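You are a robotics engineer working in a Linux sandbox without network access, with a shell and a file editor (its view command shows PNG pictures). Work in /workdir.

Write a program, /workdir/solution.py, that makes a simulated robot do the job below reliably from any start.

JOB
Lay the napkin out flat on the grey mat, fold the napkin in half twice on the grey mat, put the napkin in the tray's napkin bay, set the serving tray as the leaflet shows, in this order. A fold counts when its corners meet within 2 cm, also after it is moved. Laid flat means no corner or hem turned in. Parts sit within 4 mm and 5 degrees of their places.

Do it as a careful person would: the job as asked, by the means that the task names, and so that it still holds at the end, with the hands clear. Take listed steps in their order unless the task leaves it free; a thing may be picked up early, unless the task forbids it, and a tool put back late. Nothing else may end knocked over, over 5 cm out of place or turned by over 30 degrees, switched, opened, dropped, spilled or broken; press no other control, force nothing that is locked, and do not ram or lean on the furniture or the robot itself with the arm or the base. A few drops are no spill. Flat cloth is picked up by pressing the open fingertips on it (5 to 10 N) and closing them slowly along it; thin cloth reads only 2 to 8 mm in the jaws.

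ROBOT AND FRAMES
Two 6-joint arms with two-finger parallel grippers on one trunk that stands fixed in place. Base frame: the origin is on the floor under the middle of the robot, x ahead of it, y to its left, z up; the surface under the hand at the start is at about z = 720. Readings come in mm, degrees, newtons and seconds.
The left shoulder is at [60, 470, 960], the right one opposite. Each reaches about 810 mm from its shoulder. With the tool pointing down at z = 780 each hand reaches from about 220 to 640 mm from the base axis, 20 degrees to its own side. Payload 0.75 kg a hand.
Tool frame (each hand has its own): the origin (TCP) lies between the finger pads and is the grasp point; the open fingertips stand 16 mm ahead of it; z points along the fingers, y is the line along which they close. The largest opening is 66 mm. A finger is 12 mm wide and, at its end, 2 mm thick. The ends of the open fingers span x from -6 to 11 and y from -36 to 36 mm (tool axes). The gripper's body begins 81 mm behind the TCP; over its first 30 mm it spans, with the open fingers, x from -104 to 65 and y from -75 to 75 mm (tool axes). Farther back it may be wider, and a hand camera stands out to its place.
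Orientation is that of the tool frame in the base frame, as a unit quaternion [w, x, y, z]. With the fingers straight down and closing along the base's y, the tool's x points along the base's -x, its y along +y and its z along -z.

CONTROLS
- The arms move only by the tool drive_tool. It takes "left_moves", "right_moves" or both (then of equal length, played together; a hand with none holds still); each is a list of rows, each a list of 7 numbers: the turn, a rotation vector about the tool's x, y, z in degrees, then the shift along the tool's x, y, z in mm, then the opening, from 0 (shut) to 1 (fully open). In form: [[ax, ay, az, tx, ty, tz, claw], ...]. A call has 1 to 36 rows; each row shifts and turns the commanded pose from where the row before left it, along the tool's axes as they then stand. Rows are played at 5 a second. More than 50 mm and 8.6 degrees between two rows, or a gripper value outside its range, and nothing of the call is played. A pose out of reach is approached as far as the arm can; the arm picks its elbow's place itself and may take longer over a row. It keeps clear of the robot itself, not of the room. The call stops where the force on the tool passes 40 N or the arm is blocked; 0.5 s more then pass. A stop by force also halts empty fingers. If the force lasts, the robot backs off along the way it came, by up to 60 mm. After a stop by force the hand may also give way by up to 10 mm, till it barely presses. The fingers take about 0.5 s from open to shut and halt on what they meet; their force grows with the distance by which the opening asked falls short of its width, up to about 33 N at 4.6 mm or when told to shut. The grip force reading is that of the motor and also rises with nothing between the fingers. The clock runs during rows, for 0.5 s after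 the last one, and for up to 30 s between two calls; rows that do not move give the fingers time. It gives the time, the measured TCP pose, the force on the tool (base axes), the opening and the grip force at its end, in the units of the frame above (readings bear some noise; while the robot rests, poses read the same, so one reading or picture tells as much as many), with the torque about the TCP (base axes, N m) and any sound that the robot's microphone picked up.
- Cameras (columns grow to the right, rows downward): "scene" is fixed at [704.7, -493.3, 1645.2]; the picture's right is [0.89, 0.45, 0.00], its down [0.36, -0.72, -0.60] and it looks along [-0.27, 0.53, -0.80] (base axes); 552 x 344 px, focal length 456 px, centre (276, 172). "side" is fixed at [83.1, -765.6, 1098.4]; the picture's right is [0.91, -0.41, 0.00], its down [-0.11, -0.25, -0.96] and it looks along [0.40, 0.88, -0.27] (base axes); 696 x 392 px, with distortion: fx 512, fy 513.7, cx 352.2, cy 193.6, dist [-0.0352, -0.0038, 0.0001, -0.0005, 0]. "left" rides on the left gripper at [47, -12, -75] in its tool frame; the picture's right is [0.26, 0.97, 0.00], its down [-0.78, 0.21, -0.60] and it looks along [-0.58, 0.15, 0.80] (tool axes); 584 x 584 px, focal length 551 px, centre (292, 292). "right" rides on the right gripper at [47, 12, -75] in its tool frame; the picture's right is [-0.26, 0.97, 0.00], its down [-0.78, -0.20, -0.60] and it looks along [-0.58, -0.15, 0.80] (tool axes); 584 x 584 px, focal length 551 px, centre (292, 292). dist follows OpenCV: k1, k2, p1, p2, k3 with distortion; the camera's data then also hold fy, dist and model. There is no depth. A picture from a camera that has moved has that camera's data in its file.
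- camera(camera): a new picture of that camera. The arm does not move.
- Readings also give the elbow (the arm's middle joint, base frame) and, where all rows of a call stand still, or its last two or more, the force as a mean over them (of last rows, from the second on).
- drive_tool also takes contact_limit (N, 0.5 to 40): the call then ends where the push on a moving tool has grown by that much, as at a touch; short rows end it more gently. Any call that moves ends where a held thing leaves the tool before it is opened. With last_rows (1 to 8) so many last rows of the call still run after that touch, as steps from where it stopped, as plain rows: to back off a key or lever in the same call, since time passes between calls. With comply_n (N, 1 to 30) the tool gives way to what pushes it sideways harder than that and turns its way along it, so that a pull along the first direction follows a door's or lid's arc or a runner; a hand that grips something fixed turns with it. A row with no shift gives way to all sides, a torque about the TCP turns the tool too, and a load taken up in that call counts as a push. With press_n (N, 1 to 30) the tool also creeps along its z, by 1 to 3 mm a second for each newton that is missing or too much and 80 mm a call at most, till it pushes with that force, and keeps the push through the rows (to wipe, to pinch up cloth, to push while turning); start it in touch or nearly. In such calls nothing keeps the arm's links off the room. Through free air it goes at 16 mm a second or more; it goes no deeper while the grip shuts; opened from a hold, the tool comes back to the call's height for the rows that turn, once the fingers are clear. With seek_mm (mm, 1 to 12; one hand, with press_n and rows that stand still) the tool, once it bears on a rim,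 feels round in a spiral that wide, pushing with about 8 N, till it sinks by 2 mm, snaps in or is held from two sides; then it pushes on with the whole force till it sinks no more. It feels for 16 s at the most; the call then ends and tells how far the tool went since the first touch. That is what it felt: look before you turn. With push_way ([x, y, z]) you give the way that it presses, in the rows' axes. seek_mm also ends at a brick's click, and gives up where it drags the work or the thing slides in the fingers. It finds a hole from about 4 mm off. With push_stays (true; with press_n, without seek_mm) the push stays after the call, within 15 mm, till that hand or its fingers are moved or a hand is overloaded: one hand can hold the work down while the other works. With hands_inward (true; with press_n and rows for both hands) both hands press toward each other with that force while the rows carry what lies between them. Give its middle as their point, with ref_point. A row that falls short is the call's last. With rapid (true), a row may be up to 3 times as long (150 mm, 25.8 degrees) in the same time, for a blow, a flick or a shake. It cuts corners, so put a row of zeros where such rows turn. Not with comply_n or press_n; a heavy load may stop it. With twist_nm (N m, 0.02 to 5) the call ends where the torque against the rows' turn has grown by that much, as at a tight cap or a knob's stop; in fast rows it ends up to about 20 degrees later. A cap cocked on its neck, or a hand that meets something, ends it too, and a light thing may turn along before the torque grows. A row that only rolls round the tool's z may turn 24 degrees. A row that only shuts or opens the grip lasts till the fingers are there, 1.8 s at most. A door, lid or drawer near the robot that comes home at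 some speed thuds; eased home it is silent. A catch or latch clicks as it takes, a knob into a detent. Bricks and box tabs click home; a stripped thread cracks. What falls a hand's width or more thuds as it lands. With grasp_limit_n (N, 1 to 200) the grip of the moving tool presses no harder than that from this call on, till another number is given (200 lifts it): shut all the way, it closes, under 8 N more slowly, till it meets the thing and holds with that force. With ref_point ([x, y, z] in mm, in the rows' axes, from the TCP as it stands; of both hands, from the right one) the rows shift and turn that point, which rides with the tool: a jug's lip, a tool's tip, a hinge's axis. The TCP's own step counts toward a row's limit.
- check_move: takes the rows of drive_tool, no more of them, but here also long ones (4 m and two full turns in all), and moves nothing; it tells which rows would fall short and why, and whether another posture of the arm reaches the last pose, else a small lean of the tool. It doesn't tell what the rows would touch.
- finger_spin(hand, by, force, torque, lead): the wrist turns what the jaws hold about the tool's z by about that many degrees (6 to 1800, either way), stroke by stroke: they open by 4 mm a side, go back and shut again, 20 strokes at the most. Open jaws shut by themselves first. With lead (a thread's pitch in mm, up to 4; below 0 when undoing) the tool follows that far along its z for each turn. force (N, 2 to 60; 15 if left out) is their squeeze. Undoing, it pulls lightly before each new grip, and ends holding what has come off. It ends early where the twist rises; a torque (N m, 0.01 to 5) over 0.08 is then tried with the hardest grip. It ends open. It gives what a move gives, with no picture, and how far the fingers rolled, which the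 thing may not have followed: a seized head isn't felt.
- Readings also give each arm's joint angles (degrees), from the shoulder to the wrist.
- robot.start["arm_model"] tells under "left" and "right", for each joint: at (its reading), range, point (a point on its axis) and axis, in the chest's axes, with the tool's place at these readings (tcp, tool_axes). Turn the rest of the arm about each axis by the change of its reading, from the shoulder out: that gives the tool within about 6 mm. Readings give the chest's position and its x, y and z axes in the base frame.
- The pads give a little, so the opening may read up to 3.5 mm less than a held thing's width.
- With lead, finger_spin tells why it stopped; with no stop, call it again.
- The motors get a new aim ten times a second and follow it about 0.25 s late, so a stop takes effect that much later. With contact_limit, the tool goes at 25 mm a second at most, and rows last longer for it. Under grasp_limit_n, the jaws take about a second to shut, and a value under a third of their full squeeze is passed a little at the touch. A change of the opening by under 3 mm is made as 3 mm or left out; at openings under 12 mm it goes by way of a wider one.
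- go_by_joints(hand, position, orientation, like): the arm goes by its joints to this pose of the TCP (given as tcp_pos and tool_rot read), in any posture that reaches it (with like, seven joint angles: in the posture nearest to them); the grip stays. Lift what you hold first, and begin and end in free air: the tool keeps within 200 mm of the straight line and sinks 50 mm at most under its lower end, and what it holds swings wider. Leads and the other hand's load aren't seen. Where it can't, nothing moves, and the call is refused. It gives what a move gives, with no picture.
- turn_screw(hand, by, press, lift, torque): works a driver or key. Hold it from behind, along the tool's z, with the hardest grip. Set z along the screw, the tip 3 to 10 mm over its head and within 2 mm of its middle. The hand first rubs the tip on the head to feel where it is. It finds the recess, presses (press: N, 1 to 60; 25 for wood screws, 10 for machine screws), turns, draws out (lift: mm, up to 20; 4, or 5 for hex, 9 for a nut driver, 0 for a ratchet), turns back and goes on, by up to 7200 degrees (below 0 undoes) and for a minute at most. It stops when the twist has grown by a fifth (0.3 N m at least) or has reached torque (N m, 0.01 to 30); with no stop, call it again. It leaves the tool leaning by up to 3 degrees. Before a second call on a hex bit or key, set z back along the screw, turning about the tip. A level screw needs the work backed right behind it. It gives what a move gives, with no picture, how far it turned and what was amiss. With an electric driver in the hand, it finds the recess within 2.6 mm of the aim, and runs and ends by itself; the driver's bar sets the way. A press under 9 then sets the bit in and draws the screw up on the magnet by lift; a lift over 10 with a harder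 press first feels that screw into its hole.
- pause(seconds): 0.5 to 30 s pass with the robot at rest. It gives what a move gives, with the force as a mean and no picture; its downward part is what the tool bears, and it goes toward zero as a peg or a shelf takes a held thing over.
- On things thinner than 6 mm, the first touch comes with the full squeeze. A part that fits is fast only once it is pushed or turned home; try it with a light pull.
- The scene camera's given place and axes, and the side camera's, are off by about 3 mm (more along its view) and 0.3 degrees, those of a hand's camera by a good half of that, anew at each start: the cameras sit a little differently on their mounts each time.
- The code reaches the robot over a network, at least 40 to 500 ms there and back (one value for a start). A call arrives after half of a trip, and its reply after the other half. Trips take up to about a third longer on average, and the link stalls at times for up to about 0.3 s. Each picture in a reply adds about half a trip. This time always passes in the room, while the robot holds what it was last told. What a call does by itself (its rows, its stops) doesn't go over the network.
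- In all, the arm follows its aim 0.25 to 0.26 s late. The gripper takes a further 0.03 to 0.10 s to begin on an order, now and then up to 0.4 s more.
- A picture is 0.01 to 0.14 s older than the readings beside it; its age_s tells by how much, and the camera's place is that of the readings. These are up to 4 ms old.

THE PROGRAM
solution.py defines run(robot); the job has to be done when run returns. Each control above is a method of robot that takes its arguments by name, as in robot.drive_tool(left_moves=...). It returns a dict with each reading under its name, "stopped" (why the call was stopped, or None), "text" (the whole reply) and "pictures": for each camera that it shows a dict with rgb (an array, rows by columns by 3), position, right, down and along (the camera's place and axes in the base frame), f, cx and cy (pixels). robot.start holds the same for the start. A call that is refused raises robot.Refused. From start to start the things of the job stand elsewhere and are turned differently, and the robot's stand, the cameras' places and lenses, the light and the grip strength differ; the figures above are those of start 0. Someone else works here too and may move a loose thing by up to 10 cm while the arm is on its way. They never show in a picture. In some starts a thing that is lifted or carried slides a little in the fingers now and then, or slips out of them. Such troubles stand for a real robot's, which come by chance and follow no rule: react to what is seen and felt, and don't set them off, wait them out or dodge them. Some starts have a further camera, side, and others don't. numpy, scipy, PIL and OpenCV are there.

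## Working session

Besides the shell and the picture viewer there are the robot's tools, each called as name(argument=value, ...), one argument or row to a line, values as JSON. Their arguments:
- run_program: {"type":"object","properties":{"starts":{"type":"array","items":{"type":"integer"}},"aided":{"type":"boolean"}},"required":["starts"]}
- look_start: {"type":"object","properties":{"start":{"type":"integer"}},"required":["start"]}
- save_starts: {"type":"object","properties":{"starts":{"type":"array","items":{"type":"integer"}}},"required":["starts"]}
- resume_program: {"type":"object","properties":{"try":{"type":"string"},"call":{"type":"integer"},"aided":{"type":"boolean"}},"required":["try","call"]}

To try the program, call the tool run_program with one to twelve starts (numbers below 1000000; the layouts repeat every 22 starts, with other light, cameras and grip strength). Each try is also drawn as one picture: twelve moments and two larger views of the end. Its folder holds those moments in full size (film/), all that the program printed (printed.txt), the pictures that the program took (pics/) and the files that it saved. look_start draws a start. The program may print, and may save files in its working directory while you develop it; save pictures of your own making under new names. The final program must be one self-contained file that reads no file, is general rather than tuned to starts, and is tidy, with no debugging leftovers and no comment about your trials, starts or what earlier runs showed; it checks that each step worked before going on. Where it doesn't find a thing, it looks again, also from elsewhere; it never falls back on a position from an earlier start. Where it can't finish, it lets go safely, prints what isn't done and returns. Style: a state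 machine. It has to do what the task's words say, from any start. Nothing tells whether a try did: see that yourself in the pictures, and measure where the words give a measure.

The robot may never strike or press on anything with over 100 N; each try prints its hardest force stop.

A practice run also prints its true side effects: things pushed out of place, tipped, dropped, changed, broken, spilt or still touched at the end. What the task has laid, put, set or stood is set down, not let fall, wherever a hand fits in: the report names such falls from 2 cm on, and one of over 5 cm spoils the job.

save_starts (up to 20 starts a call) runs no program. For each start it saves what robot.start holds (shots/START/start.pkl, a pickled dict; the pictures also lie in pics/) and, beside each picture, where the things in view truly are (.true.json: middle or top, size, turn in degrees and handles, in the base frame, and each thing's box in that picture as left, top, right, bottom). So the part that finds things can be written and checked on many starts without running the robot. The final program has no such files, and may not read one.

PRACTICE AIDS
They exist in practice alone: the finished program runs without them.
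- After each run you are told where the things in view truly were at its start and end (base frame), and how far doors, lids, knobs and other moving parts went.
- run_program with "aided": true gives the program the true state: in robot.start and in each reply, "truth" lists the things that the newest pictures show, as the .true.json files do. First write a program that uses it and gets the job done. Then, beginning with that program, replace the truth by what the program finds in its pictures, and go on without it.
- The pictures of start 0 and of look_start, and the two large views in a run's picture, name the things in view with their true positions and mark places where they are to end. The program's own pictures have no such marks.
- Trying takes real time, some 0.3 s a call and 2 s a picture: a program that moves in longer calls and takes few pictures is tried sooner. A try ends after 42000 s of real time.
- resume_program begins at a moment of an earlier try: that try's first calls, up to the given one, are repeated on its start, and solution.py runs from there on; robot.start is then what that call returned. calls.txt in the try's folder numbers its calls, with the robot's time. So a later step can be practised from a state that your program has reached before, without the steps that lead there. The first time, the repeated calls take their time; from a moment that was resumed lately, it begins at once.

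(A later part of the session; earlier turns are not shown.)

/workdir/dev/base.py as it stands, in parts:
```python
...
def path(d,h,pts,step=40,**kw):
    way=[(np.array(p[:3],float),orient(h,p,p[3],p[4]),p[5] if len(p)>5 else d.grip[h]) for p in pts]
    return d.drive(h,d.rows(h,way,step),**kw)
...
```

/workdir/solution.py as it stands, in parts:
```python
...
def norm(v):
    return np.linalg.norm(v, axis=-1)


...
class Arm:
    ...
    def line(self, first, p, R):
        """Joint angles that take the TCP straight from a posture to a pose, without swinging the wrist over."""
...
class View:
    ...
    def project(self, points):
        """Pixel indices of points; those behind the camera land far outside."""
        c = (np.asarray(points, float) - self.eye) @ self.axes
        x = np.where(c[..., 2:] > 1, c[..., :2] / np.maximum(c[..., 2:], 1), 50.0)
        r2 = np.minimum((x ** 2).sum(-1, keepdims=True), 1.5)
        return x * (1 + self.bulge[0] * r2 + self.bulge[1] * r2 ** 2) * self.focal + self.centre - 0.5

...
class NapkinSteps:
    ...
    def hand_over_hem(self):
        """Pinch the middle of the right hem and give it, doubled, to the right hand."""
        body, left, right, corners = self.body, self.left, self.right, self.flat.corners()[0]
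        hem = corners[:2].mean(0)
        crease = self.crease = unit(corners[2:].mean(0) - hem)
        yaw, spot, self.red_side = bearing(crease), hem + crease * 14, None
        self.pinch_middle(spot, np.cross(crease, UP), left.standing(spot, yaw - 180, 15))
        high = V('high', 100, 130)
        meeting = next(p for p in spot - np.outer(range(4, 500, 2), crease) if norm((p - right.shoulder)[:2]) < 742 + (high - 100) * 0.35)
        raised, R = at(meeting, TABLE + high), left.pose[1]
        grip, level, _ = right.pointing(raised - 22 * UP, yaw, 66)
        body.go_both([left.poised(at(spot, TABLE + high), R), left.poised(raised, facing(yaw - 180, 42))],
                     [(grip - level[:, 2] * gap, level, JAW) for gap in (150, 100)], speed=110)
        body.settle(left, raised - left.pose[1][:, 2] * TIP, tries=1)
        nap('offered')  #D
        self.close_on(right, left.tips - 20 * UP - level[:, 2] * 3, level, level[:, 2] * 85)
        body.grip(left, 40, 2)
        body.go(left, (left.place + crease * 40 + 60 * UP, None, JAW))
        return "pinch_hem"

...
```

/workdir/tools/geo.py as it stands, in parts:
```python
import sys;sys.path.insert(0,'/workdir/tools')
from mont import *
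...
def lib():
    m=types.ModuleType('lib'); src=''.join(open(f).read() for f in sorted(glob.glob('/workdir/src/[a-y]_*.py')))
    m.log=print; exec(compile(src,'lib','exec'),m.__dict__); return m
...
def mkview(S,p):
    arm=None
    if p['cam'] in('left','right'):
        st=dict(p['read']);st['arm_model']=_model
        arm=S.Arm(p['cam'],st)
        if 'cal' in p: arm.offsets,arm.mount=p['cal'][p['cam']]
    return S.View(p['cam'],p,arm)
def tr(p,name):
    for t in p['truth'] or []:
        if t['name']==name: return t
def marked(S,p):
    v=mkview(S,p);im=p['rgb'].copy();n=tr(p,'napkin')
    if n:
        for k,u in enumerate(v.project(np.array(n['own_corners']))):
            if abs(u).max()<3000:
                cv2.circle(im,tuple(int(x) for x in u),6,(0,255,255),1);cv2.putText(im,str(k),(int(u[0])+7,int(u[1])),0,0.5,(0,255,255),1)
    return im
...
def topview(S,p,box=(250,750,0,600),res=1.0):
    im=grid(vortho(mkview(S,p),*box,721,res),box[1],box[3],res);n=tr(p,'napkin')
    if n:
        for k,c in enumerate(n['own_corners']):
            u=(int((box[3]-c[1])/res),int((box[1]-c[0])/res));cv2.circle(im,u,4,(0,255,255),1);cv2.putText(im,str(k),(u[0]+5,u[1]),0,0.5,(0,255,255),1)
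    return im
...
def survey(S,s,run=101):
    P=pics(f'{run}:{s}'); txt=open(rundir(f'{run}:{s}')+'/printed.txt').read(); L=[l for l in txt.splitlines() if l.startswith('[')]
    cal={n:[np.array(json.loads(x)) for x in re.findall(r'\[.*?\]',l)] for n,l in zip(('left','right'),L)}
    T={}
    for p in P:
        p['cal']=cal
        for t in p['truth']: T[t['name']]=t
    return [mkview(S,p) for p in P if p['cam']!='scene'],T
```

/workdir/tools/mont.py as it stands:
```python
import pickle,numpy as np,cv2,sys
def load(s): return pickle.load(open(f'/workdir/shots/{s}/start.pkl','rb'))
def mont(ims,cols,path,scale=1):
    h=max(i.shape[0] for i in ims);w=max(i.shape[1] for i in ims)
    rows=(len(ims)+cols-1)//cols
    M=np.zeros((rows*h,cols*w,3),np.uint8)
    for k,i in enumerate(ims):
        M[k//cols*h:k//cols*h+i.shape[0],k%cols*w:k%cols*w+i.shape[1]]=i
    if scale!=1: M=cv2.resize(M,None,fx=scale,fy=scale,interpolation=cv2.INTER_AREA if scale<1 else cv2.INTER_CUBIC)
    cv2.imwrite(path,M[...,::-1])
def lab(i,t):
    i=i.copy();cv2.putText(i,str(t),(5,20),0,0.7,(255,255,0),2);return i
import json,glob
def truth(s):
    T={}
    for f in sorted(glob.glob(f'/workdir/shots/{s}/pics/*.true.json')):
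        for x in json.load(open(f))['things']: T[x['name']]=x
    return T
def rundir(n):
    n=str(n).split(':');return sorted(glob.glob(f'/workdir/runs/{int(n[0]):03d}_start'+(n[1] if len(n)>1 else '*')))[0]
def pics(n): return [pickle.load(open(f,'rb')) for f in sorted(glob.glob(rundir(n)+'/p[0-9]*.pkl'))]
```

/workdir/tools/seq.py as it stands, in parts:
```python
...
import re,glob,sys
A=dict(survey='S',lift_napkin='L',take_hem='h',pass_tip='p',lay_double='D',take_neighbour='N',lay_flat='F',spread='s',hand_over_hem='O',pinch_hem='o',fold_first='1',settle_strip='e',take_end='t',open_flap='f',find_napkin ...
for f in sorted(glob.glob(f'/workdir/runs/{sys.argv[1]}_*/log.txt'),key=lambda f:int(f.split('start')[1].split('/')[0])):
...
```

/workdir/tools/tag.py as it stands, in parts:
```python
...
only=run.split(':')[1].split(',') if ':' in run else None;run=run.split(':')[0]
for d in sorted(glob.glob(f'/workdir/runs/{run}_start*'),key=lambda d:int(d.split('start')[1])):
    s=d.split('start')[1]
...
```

View /workdir/view/m.png

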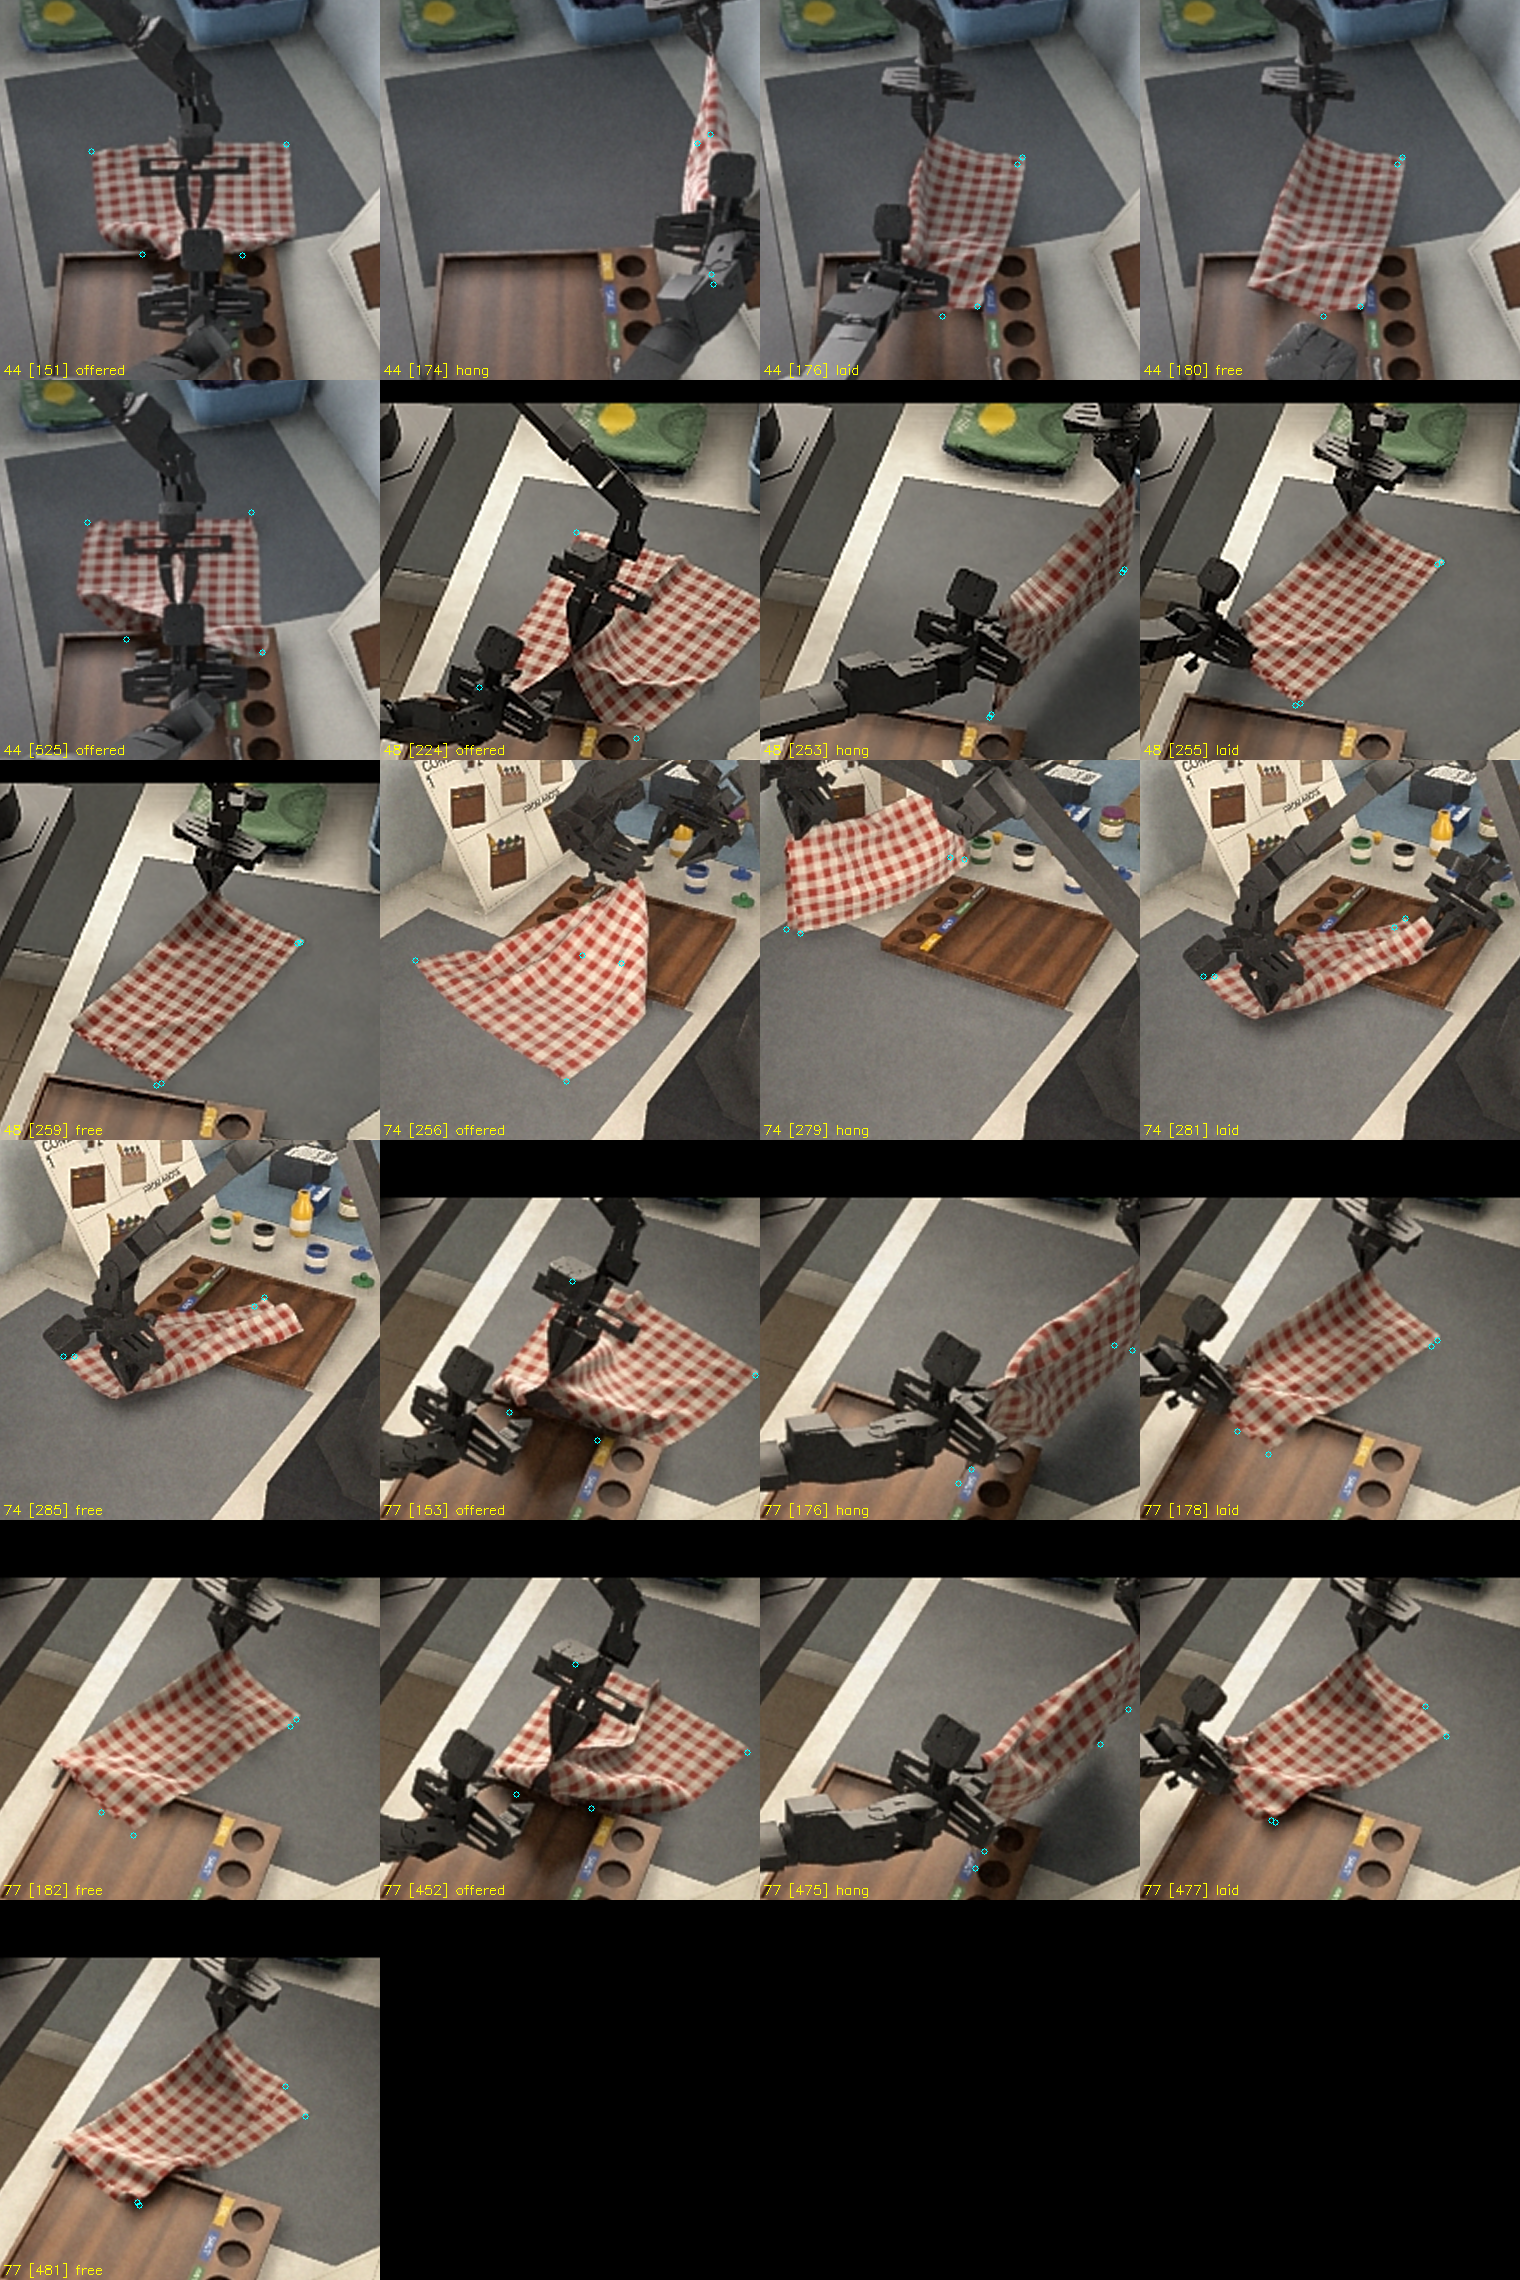

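```bash
cd /workdir && for r in $(seq 103 213); do o=$(python3 tools/f1.py $r 2>/dev/null | grep hang); [ -n "$o" ] && { echo "RUN $r: $(grep -h -m1 'high = \|raised, R =\|raised = ' runs/${r}_start*/solution.py | head -2 | tr -s ' ' | tr '\n' ';' | cut -c1-20)"; echo "$o" | cut -c1-170; }; done; grep -n -A22 "def hand_over_hem" runs/110_start6/solution.py
```

```text
RUN 159:  high = np.array([32
  6 [165] off -0.2 w2.5 R1.7 | hem 368 off -4.3 w2.1 hang dz R-6 L5 span 324 laid R[3, 9] L[7, 1] seen R[6, 9] L[7, 1]
RUN 160:  high = np.array([32
 14 [112] off -0.7 w2.3 R2.1 | hem 346 off 0.2 w2.1 hang dz R17 L-40 span 318 laid R[-39, -20] L[-42, 33] seen R[-39, -22] L[-41, 35] !!the fold is not straight
RUN 161:  high = np.array([32
 19 [95] off -1.4 w2.2 R1.9 | hem 351 off 6.9 w2.4 hang dz R1 L-1 span 319 laid R[-10, -3] L[-12, -7] seen R[-10, -4] L[-13, -2]
RUN 192:  high = np.array([32
  0 [147] off -0.7 w1.9 R1.9 | hem 352 off -6.3 w2.3 hang dz R23 L-53 span 311 laid R[-33, -23] L[-37, 35] seen R[-33, -25] L[-35, 30] !!the fold is not straight
  0 [356] off -1.3 w2.3 R1.9 | hem 349 off 7.4 w2.3 hang dz R0 L11 span 313 laid R[1, -3] L[-4, -18] seen R[0, -3] L[-5, -14]
  1 [353] off 1.7 w2.3 R2.0 | hem 349 off -2.7 w2.0 hang dz R-2 L-22 span 313 laid R[-1, -1] L[3, 16] seen R[-2, 2] L[3, 18]
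  2 [128] off -1.8 w2.0 R1.8 | hem 349 off -6.0 w2.2 hang dz R23 L-36 span 315 laid R[-33, -21] L[-32, 31] seen R[-33, -23] L[-31, 32]
  2 [326] off -2.4 w2.2 R1.8 | hem 349 off 4.8 w2.2 hang dz R6 L14 span 313 laid R[2, -8] L[2, -21] seen R[1, -8] L[1, -19]
  3 [150] off -1.2 w2.0 R2.0 | hem 351 off -1.5 w1.8 hang dz R-1 L-41 span 316 laid R[-15, -3] L[-14, 35] seen R[-16, -3] L[-14, 36]
  4 [195] off -2.2 w1.4 R2.2 | hem 351 off -0.7 w2.2 hang dz R11 L-38 span 314 laid R[-66, 0] L[-13, 31] seen R[-67, -3] L[-13, 31]
  5 [316] off -3.5 w2.2 R2.0 | hem 318 off 2.5 w2.2 hang dz R3 L-4 span 317 laid R[-4, -8] L[-5, -14] seen R[-4, -8] L[-3, -14]
  8 [232] off -1.7 w1.8 R1.8 | hem 363 off 5.7 w2.2 hang dz R-3 L-11 span 314 laid R[-5, -1] L[-7, -13] seen R[-5, -1] L[-7, -12]
 17 [142] off -1.9 w1.9 R1.9 | hem 346 off -0.9 w1.8 hang dz R0 L-39 span 315 laid R[-11, -4] L[-15, 35] seen R[-12, -3] L[-15, 36]
1145:    def hand_over_hem(self):
1146-        """Pinch the middle of the right hem and give it, doubled, to the right hand."""
1147-        body, left, right = self.body, self.left, self.right
1148-        corners = self.flat.corners()
1149-        middles = corners[:2].mean(0), corners[2:].mean(0)
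1150-        crease = unit(middles[1] - middles[0])
1151-        yaw = bearing(crease)
1152-        self.stripe = self.flat.stripes(middles[1] - crease * 40, [yaw - 90])[0]
1153-        spot = middles[0] + crease * 14 + heading(yaw - 90) * O('bias_r', 0)
1154-        body.pinch(left, spot, left.standing(spot, yaw - 180, 15), 36)
1155-        nap('pinched')  #D
1156-        meeting = next(p for p in middles[0] - np.outer(range(0, 500, 2), crease) if norm((p - right.shoulder)[:2]) < 750)
1157-        raised, R = at(meeting, TABLE + 126), left.pose[1]
1158-        grip, level, _ = right.pointing(raised - 22 * UP, yaw, 72)
1159-        body.go_both([left.poised(at(middles[0], TABLE + 40), R), left.poised(at(meeting, TABLE + 42), R),
1160-                      left.poised(raised, facing(yaw - 180, 35))],
1161-                     [(grip - level[:, 2] * gap, level, JAW) for gap in (150, 120, 90)], speed=110)
1162-        body.settle(left, raised - left.pose[1][:, 2] * TIP, tries=1)
1163-        self.close_on(right, left.tips - 20 * UP - level[:, 2] * 3, level, level[:, 2] * 85)
1164-        body.grip(left, 40, 2)
1165-        body.go(left, (left.place + crease * 40 + 60 * UP, None, JAW))
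1166-        self.crease = crease
1167-        return "take_other_hem"
```

```bash
cd /workdir && grep -n -A48 "def pinch_middle" runs/192_start0/solution.py | cut -d- -f2-; cat > tools/hem.py <<'E'
"""hem.py RUN: top views of the left hem before it is pinched"""
import sys;sys.path.insert(0,'/workdir/tools')
from geo import *
import warnings;warnings.simplefilter('ignore')
S=lib();ims=[]
for run in sys.argv[1].split():
  for d in sorted(glob.glob(f'/workdir/runs/{run}_start*'),key=lambda d:int(d.split('start')[1])):
    s=d.split('start')[1];P=pics(f'{run}:{s}')
    for i,p in enumerate(P):
        if p['state']=='pinch_hem' and p['tag']=='down' and P[i+1]['tag']!='down':
            c=np.array(tr(p,'napkin')['own_corners']);c=c[np.argsort(-c[:,1])[:2]];c=c[np.argsort(c[:,0])]
            a=(c[1]-c[0])*[1,1,0];a/=np.linalg.norm(a);b=np.cross([0,0,1],a);m=c.mean(0);m[2]=721
            X=m+np.arange(-240,240.)[None,:,None]*a+np.arange(70,-230.,-1)[:,None,None]*b
            im=cv2.remap(p['rgb'],mkview(S,p).project(X).astype(np.float32),None,cv2.INTER_CUBIC)
            cv2.line(im,(240,0),(240,30),(0,255,255),1)
            cv2.putText(im,f"{run}:{s} [{p['calls']}]",(3,14),0,0.45,(255,255,0),1);ims.append(im)
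mont(ims,3,'/workdir/view/m.png')
E
python3 tools/hem.py "192 160 161"
```

```text
1350:    def pinch_middle(self, spot, yaw, lean, opening, **options):
        """Pinch the napkin on its middle line, which runs between two stripes, along yaw and close by the spot."""
        body, left = self.body, self.left
        R = left.standing(spot, yaw, lean)
        body.go(left, (spot - R[:, 2] * TIP + 50 * UP, R, JAW), speed=180)
        _D.tag = 'line!'  #D
        line = stripe_border(body.view(left), spot + UP, heading(yaw + 90)) - UP
        log('   line off', round((line - spot) @ heading(yaw + 90), 1))  #D
        body.pinch(left, line + heading(yaw + 90) * O('bias', 0), R, opening, within=O('within', 1.5), **options)
        nap('pinched')  #D
        return line

    def hand_over_hem(self):
        """Pinch the middle of the right hem and give it, doubled, to the right hand."""
        body, left, right, corners = self.body, self.left, self.right, self.flat.corners()
        hem = corners[:2].mean(0)
        crease = self.crease = unit(corners[2:].mean(0) - hem)
        yaw = bearing(crease)
        spot = self.pinch_middle(hem + crease * 14, yaw - 180, 15, 40)
        meeting = next(p for p in spot - np.outer(range(4, 500, 2), crease) if norm((p - right.shoulder)[:2]) < 766)
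        raised, R = at(meeting, TABLE + 215), left.pose[1]
        grip, level, _ = right.pointing(raised - 22 * UP, yaw, 76)
        body.go_both([left.poised(at(spot, TABLE + 108), R), left.poised(at(spot, TABLE + 215), R),
                      left.poised(raised, facing(yaw - 180, 35))],
                     [(grip - level[:, 2] * gap, level, JAW) for gap in (170, 140, 100)], speed=110)
        body.settle(left, raised - left.pose[1][:, 2] * TIP, tries=1)
        nap('offered')  #D
        self.close_on(right, left.tips - 20 * UP - level[:, 2] * 3, level, level[:, 2] * 85)
        body.grip(left, 40, 2)
        body.go(left, (left.place + crease * 40 + 60 * UP, None, JAW))
        return "pinch_hem"

    def pinch_hem(self):
        """Pinch the middle of the left hem too."""
        right = self.right
        napkin = self.look_down(right.tips + self.crease * 250, beyond=right.tips[1] + 220)
        far, near = (napkin.corner(bearing(self.crease) + angle)[0] for angle in (-40, 40))
        along, spot = unit(far - near), (far + near) / 2
        crease = np.cross(UP, along)
        log('   corners', far, near, round(norm(far - near)))  #D
        if abs(norm(far - near) - NAPKIN) > 80:
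            raise Trouble("the left hem does not lie open")
        hem = napkin.outline[np.abs((napkin.outline - spot) @ along) < 18]
        self.pinch_middle(spot + crease * (np.percentile((hem - spot) @ crease, 85) - 16), bearing(crease), 0, 40)
        return "fold_first"

    def fold_first(self):
        """Lift the napkin by the line between the hands and draw it down taut, so that the halves lie on each other."""
        body, left, right = self.body, self.left, self.rightTraceback (most recent call last):
  File "/workdir/tools/hem.py", line 10, in <module>
    if p['state']=='pinch_hem' and p['tag']=='down' and P[i+1]['tag']!='down':
                                                        ~^^^^^
IndexError: list index out of range
```

View /workdir/view/m.png

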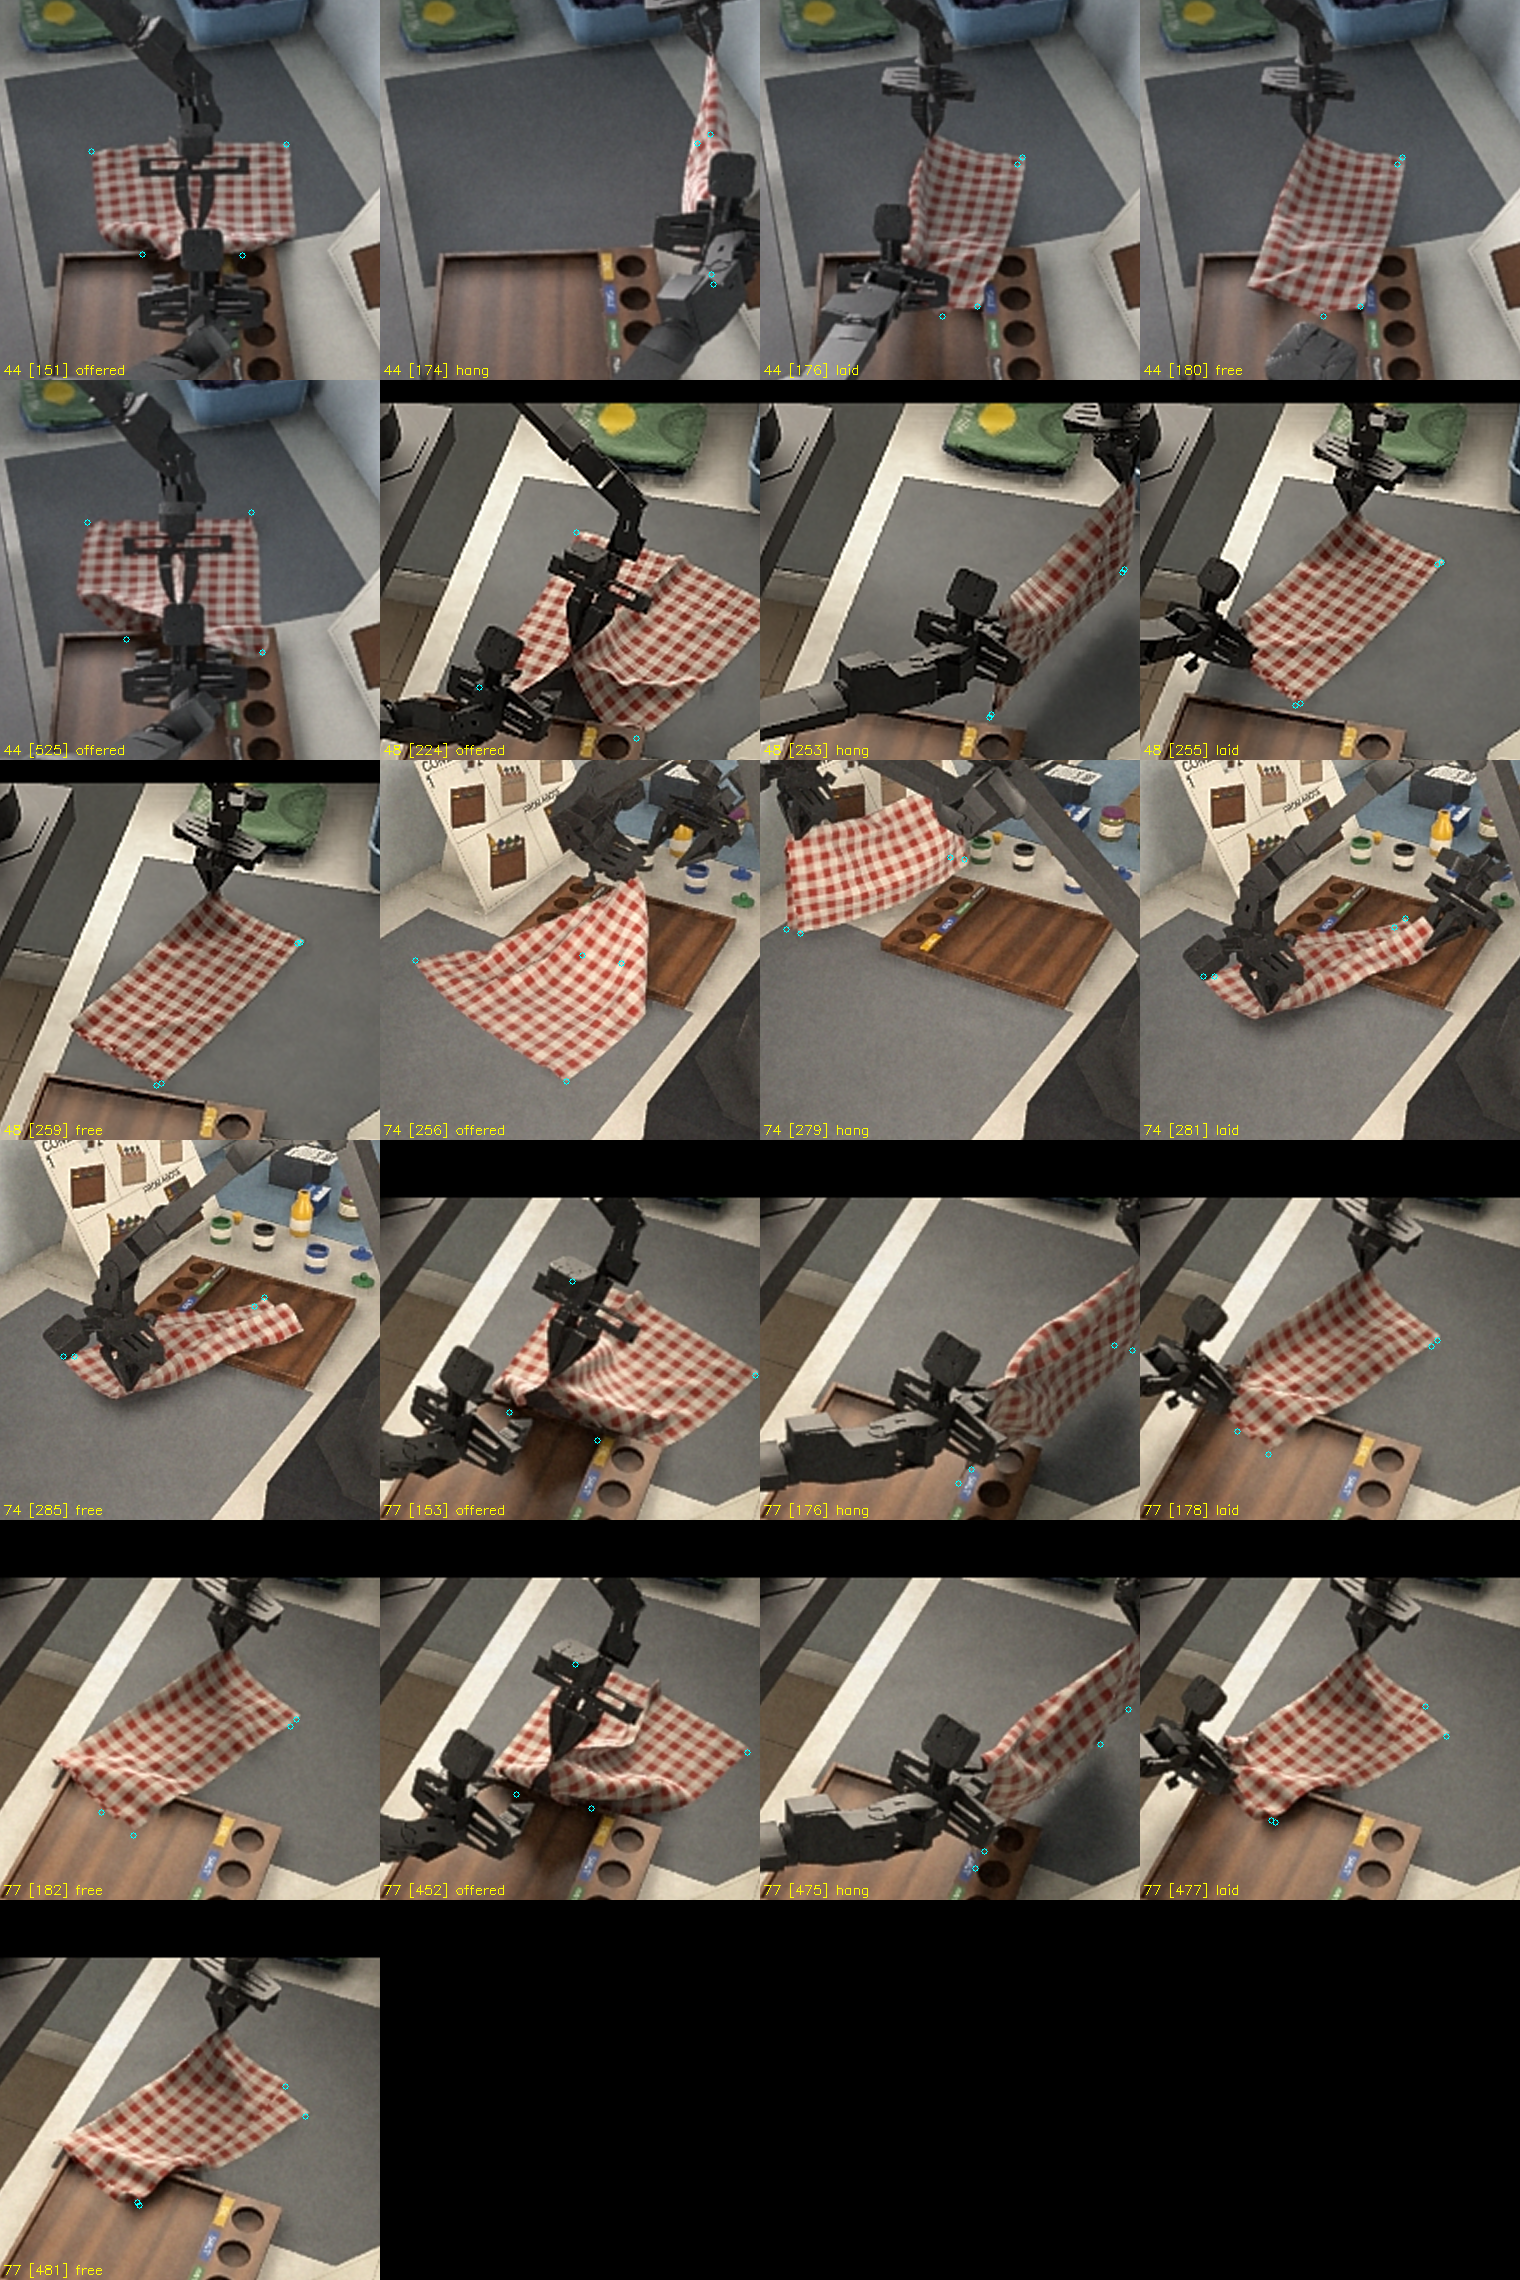

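```bash
cd /workdir && sed -i "s/and P\[i+1\]\['tag'\]!='down'/and (i+1==len(P) or P[i+1]['tag']!='down')/" tools/hem.py && sed -i '1a import os;os.path.exists("/workdir/view/m.png") and os.remove("/workdir/view/m.png")' tools/geo.py && python3 tools/hem.py "192 160 161"
```

```text
(no output)
```

View /workdir/view/m.png

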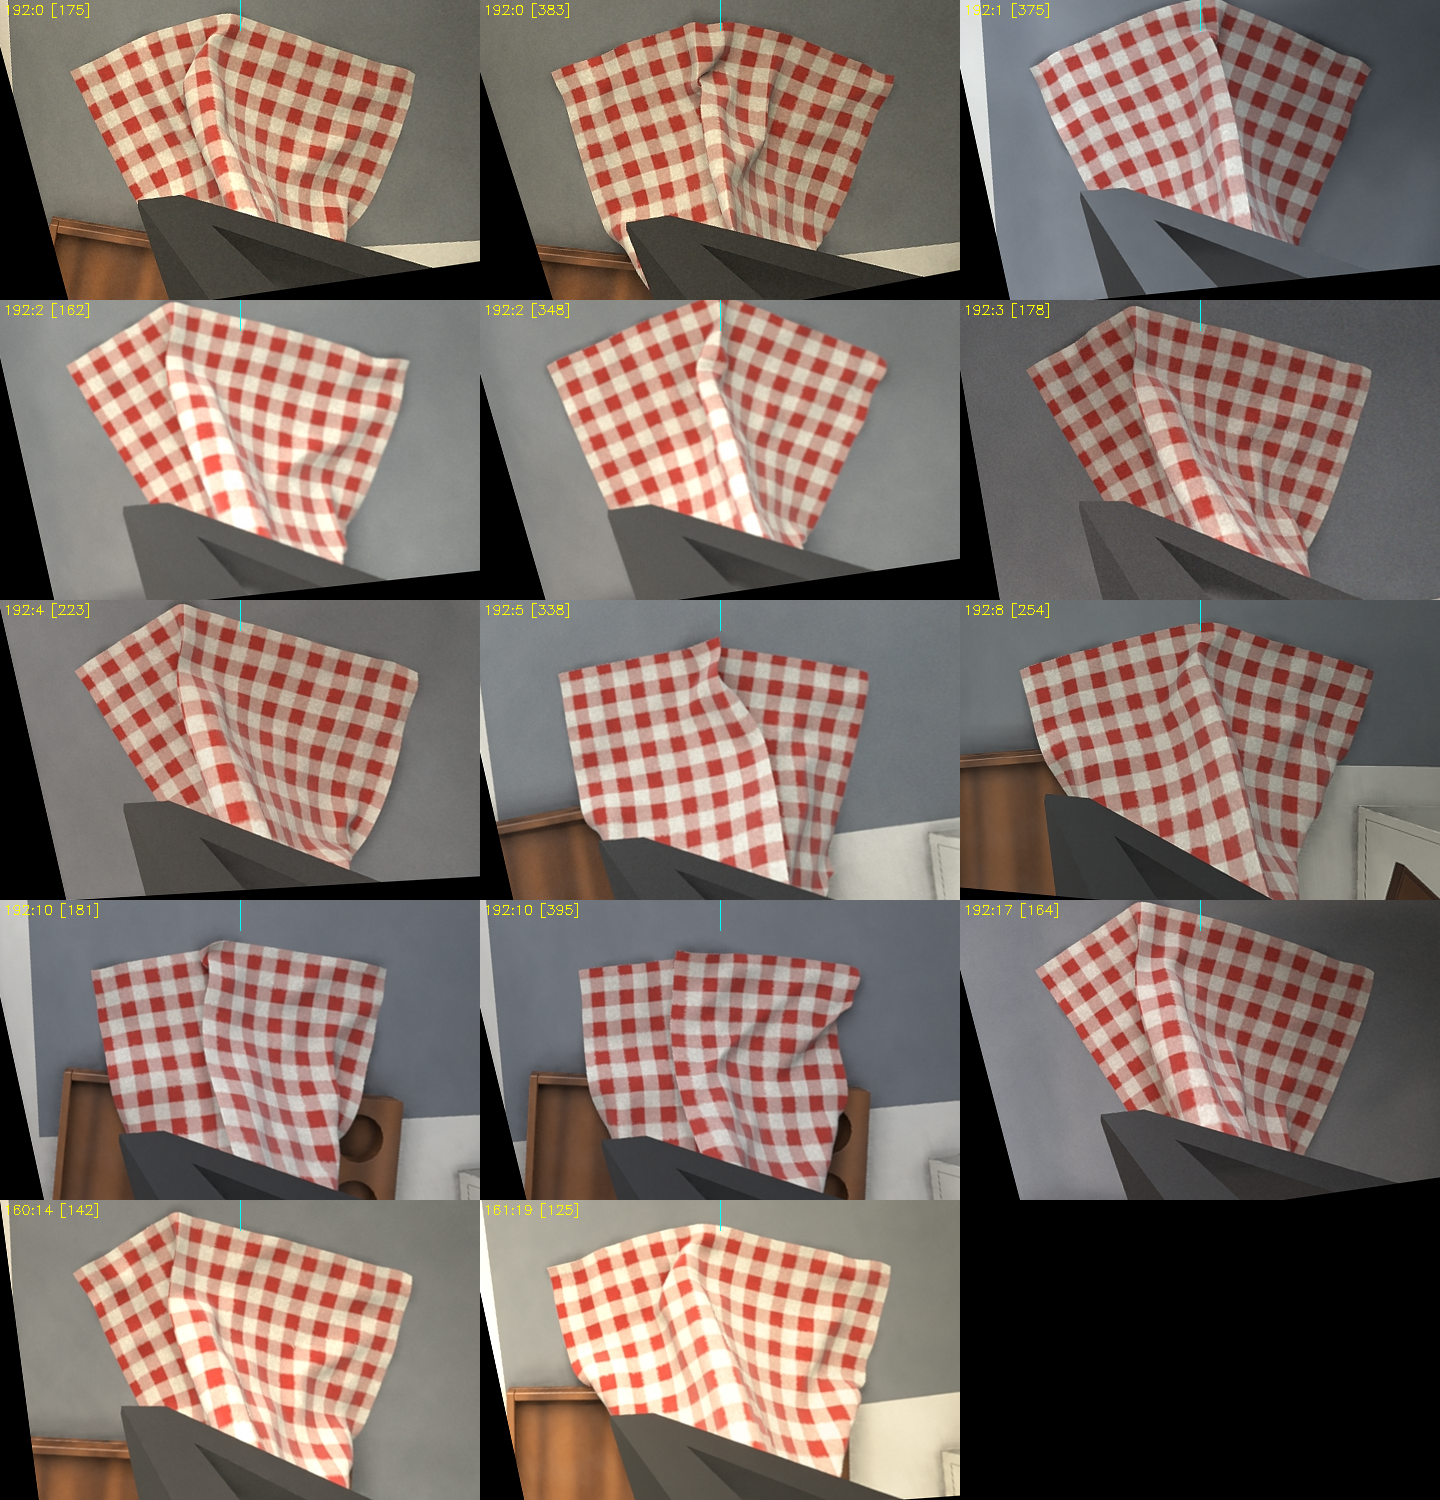

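```bash
cd /workdir && python3 - <<'E'
import sys;sys.path.insert(0,'/workdir/tools')
from geo import *
import warnings;warnings.simplefilter('ignore')
S=lib();ims=[]
for r in ('214:48','214:73','214:72'):
    P=pics(r);k=0
    for i,p in enumerate(P):
        if p['state'] not in('take_end','check_square','open_flap'): continue
        if p['tag'] in('scoop','nip'): im=cv2.resize(p['rgb'][::-1,::-1].copy(),(300,300),interpolation=cv2.INTER_AREA)
        elif p['tag']=='stereo' and P[i-1]['tag']!='stereo':
            c=tr(p,'napkin')['centre'];im=topview(S,p,(c[0]-150,c[0]+150,c[1]-150,c[1]+150))
        else: continue
        cv2.putText(im,f"{r} [{p['calls']}] {p['tag']}",(3,294),0,0.45,(255,255,0),1);ims.append(im)
mont(ims,5,'/workdir/view/m.png')
E
for s in 48 73; do awk '/== take_end/{f=1} /== find_parts/{f=0} f' runs/214_start$s/log.txt | grep -E "==|rel|flap|scoop w|nip w|mouth|frame|tips" | cut -c1-150; done
```

```text
[277] == take_end t=478.5 real=1398
[277]    rel start (crease,way,up) [[3, 193, 0], [0, -185, 0], [-4, -193, 0], [1, 186, 0]]
[286]    mouth [12.3 -1.6  0. ] 0.21
[294]    scoop w 1.7
[296] == recover t=508.7 real=1470
[300] == settle_strip t=514.9 real=1474
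[304] == take_end t=519.9 real=1480
[304]    rel start (crease,way,up) [[2, 190, 0], [-1, -184, 0], [-2, -189, 0], [1, 183, 0]]
[313]    mouth [16.3  3.4  0. ] 0.18
[321]    scoop w 1.4
[323] == recover t=549.5 real=1558
[327] == settle_strip t=556.0 real=1563
[342] == take_end t=576.9 real=1610
[342]    rel start (crease,way,up) [[1, 189, -1], [-2, -184, 1], [0, -187, 0], [1, 182, -1]]
[351]    mouth [-11.8  11.    0. ] 0.19
[359]    scoop w 1.9
[359] == fold_second t=602.9 real=1671
[361]    rel laid (crease,way,up) [[1, 4, -6], [3, 3, 8], [-6, -4, 4], [2, -3, -6]]
[361]    tips -14.01766298702944 376.34485269985714
[363] == check_square t=612.0 real=1711
[369]    rel end (crease,way,up) [[0, 2, -2], [3, 6, 2], [-4, -3, 1], [1, -5, -2]]
[369]    frame [522.1 452.6 720. ] [200.3 197.1] 70
[369]    flap [88. 90.  7.] [20, 19, 19, 18, 14, 14, 13, 13, 13, 12, 12, 11, 11, 10, 10, 9, 9, 9, 8, 8, 8, 7, 7, 7, 7, 7, 7, 7, 7, 7, 9, 10, 10, 10, 1
[369] == open_flap t=618.5 real=1718
[376]    nip w 1.9
[380] == check_square t=642.8 real=1802
[386]    rel end (crease,way,up) [[20, 7, -2], [-22, 2, 2], [-20, -8, 2], [22, 0, -2]]
[386]    frame [508.6 446.3 720. ] [204.2 206.6] 72
[386] == stow t=650.5 real=1810
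[394]    scoop w 2.4
[395]    rel pinched (crease,way,up) [[20, 6, -2], [-22, 3, 1], [-20, -9, 2], [21, -1, -2]]
[399] == check_bay t=674.5 real=1904
[405]    rel end (crease,way,up) [[18, 7, 3], [-19, -1, -1], [-15, -9, -3], [16, 2, 1]]
[405]    frame [423.6 -35.9 720. ] [198.5 230. ] 88
[414] == check_bay t=697.9 real=1962
[420]    rel end (crease,way,up) [[18, 9, -2], [-20, -2, 2], [-16, -10, 2], [18, 3, -2]]
[420]    frame [420. -53. 720.] [212. 222.] 90
[261] == take_end t=461.3 real=1452
[261]    rel start (crease,way,up) [[5, -185, -2], [-1, 187, 7], [-3, 186, -2], [-1, -187, -2]]
[270]    mouth [-1.3 -0.5  0. ] 0.26
[278]    scoop w 0.0
[280] == recover t=490.2 real=1520
[284] == settle_strip t=495.9 real=1525
[288] == take_end t=500.4 real=1530
[288]    rel start (crease,way,up) [[5, -184, -2], [-1, 184, 7], [-3, 184, -2], [-1, -184, -2]]
[297]    mouth [0.4 0.9 0. ] 0.2
[305]    scoop w 1.9
[305] == fold_second t=526.2 real=1589
[307]    rel laid (crease,way,up) [[6, 9, 13], [0, -6, -7], [-4, -6, -13], [-2, 3, 7]]
[307]    tips 1.494060971796614 377.7519182747288
[309] == check_square t=535.0 real=1629
[315]    rel end (crease,way,up) [[6, 14, 3], [0, -9, -1], [-4, -10, -2], [-1, 4, 1]]
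[315]    frame [503.3 504.2 720. ] [201.8 194.5] 70
[315]    flap [ 66. 108.   5.] [13, 13, 13, 12, 9, 8, 7, 7, 6, 5, 5, 5, 5, 5, 5, 5, 5, 5, 5, 5, 5, 5, 5, 5, 17, 17, 17, 17, 17, 15, 13, 13, 13, 12, 9,
[315] == open_flap t=540.9 real=1636
[322]    nip w 1.6
[326] == check_square t=557.4 real=1688
[332]    rel end (crease,way,up) [[-12, 14, 1], [15, -8, 2], [12, -8, -4], [-15, 2, 1]]
[332]    frame [496.  505.2 720. ] [199.7 197. ] 67
[332] == stow t=564.5 real=1696
[339]    nip w 8.9
[340]    rel pinched (crease,way,up) [[-12, 15, 2], [15, -5, 2], [12, -5, -4], [-15, -5, 0]]
[344] == check_bay t=585.8 real=1773
[350]    rel end (crease,way,up) [[-12, 9, 4], [13, -1, 0], [10, 2, -4], [-12, -11, 1]]
[350]    frame [388.3  -0.2 720. ] [197.5 203. ] 83
[359] == check_bay t=605.0 real=1817
[365]    rel end (crease,way,up) [[-13, 9, 4], [13, -1, 0], [10, 1, -4], [-11, -10, 0]]
[365]    frame [386.4  11.  720. ] [212.5 205.5] 83
```

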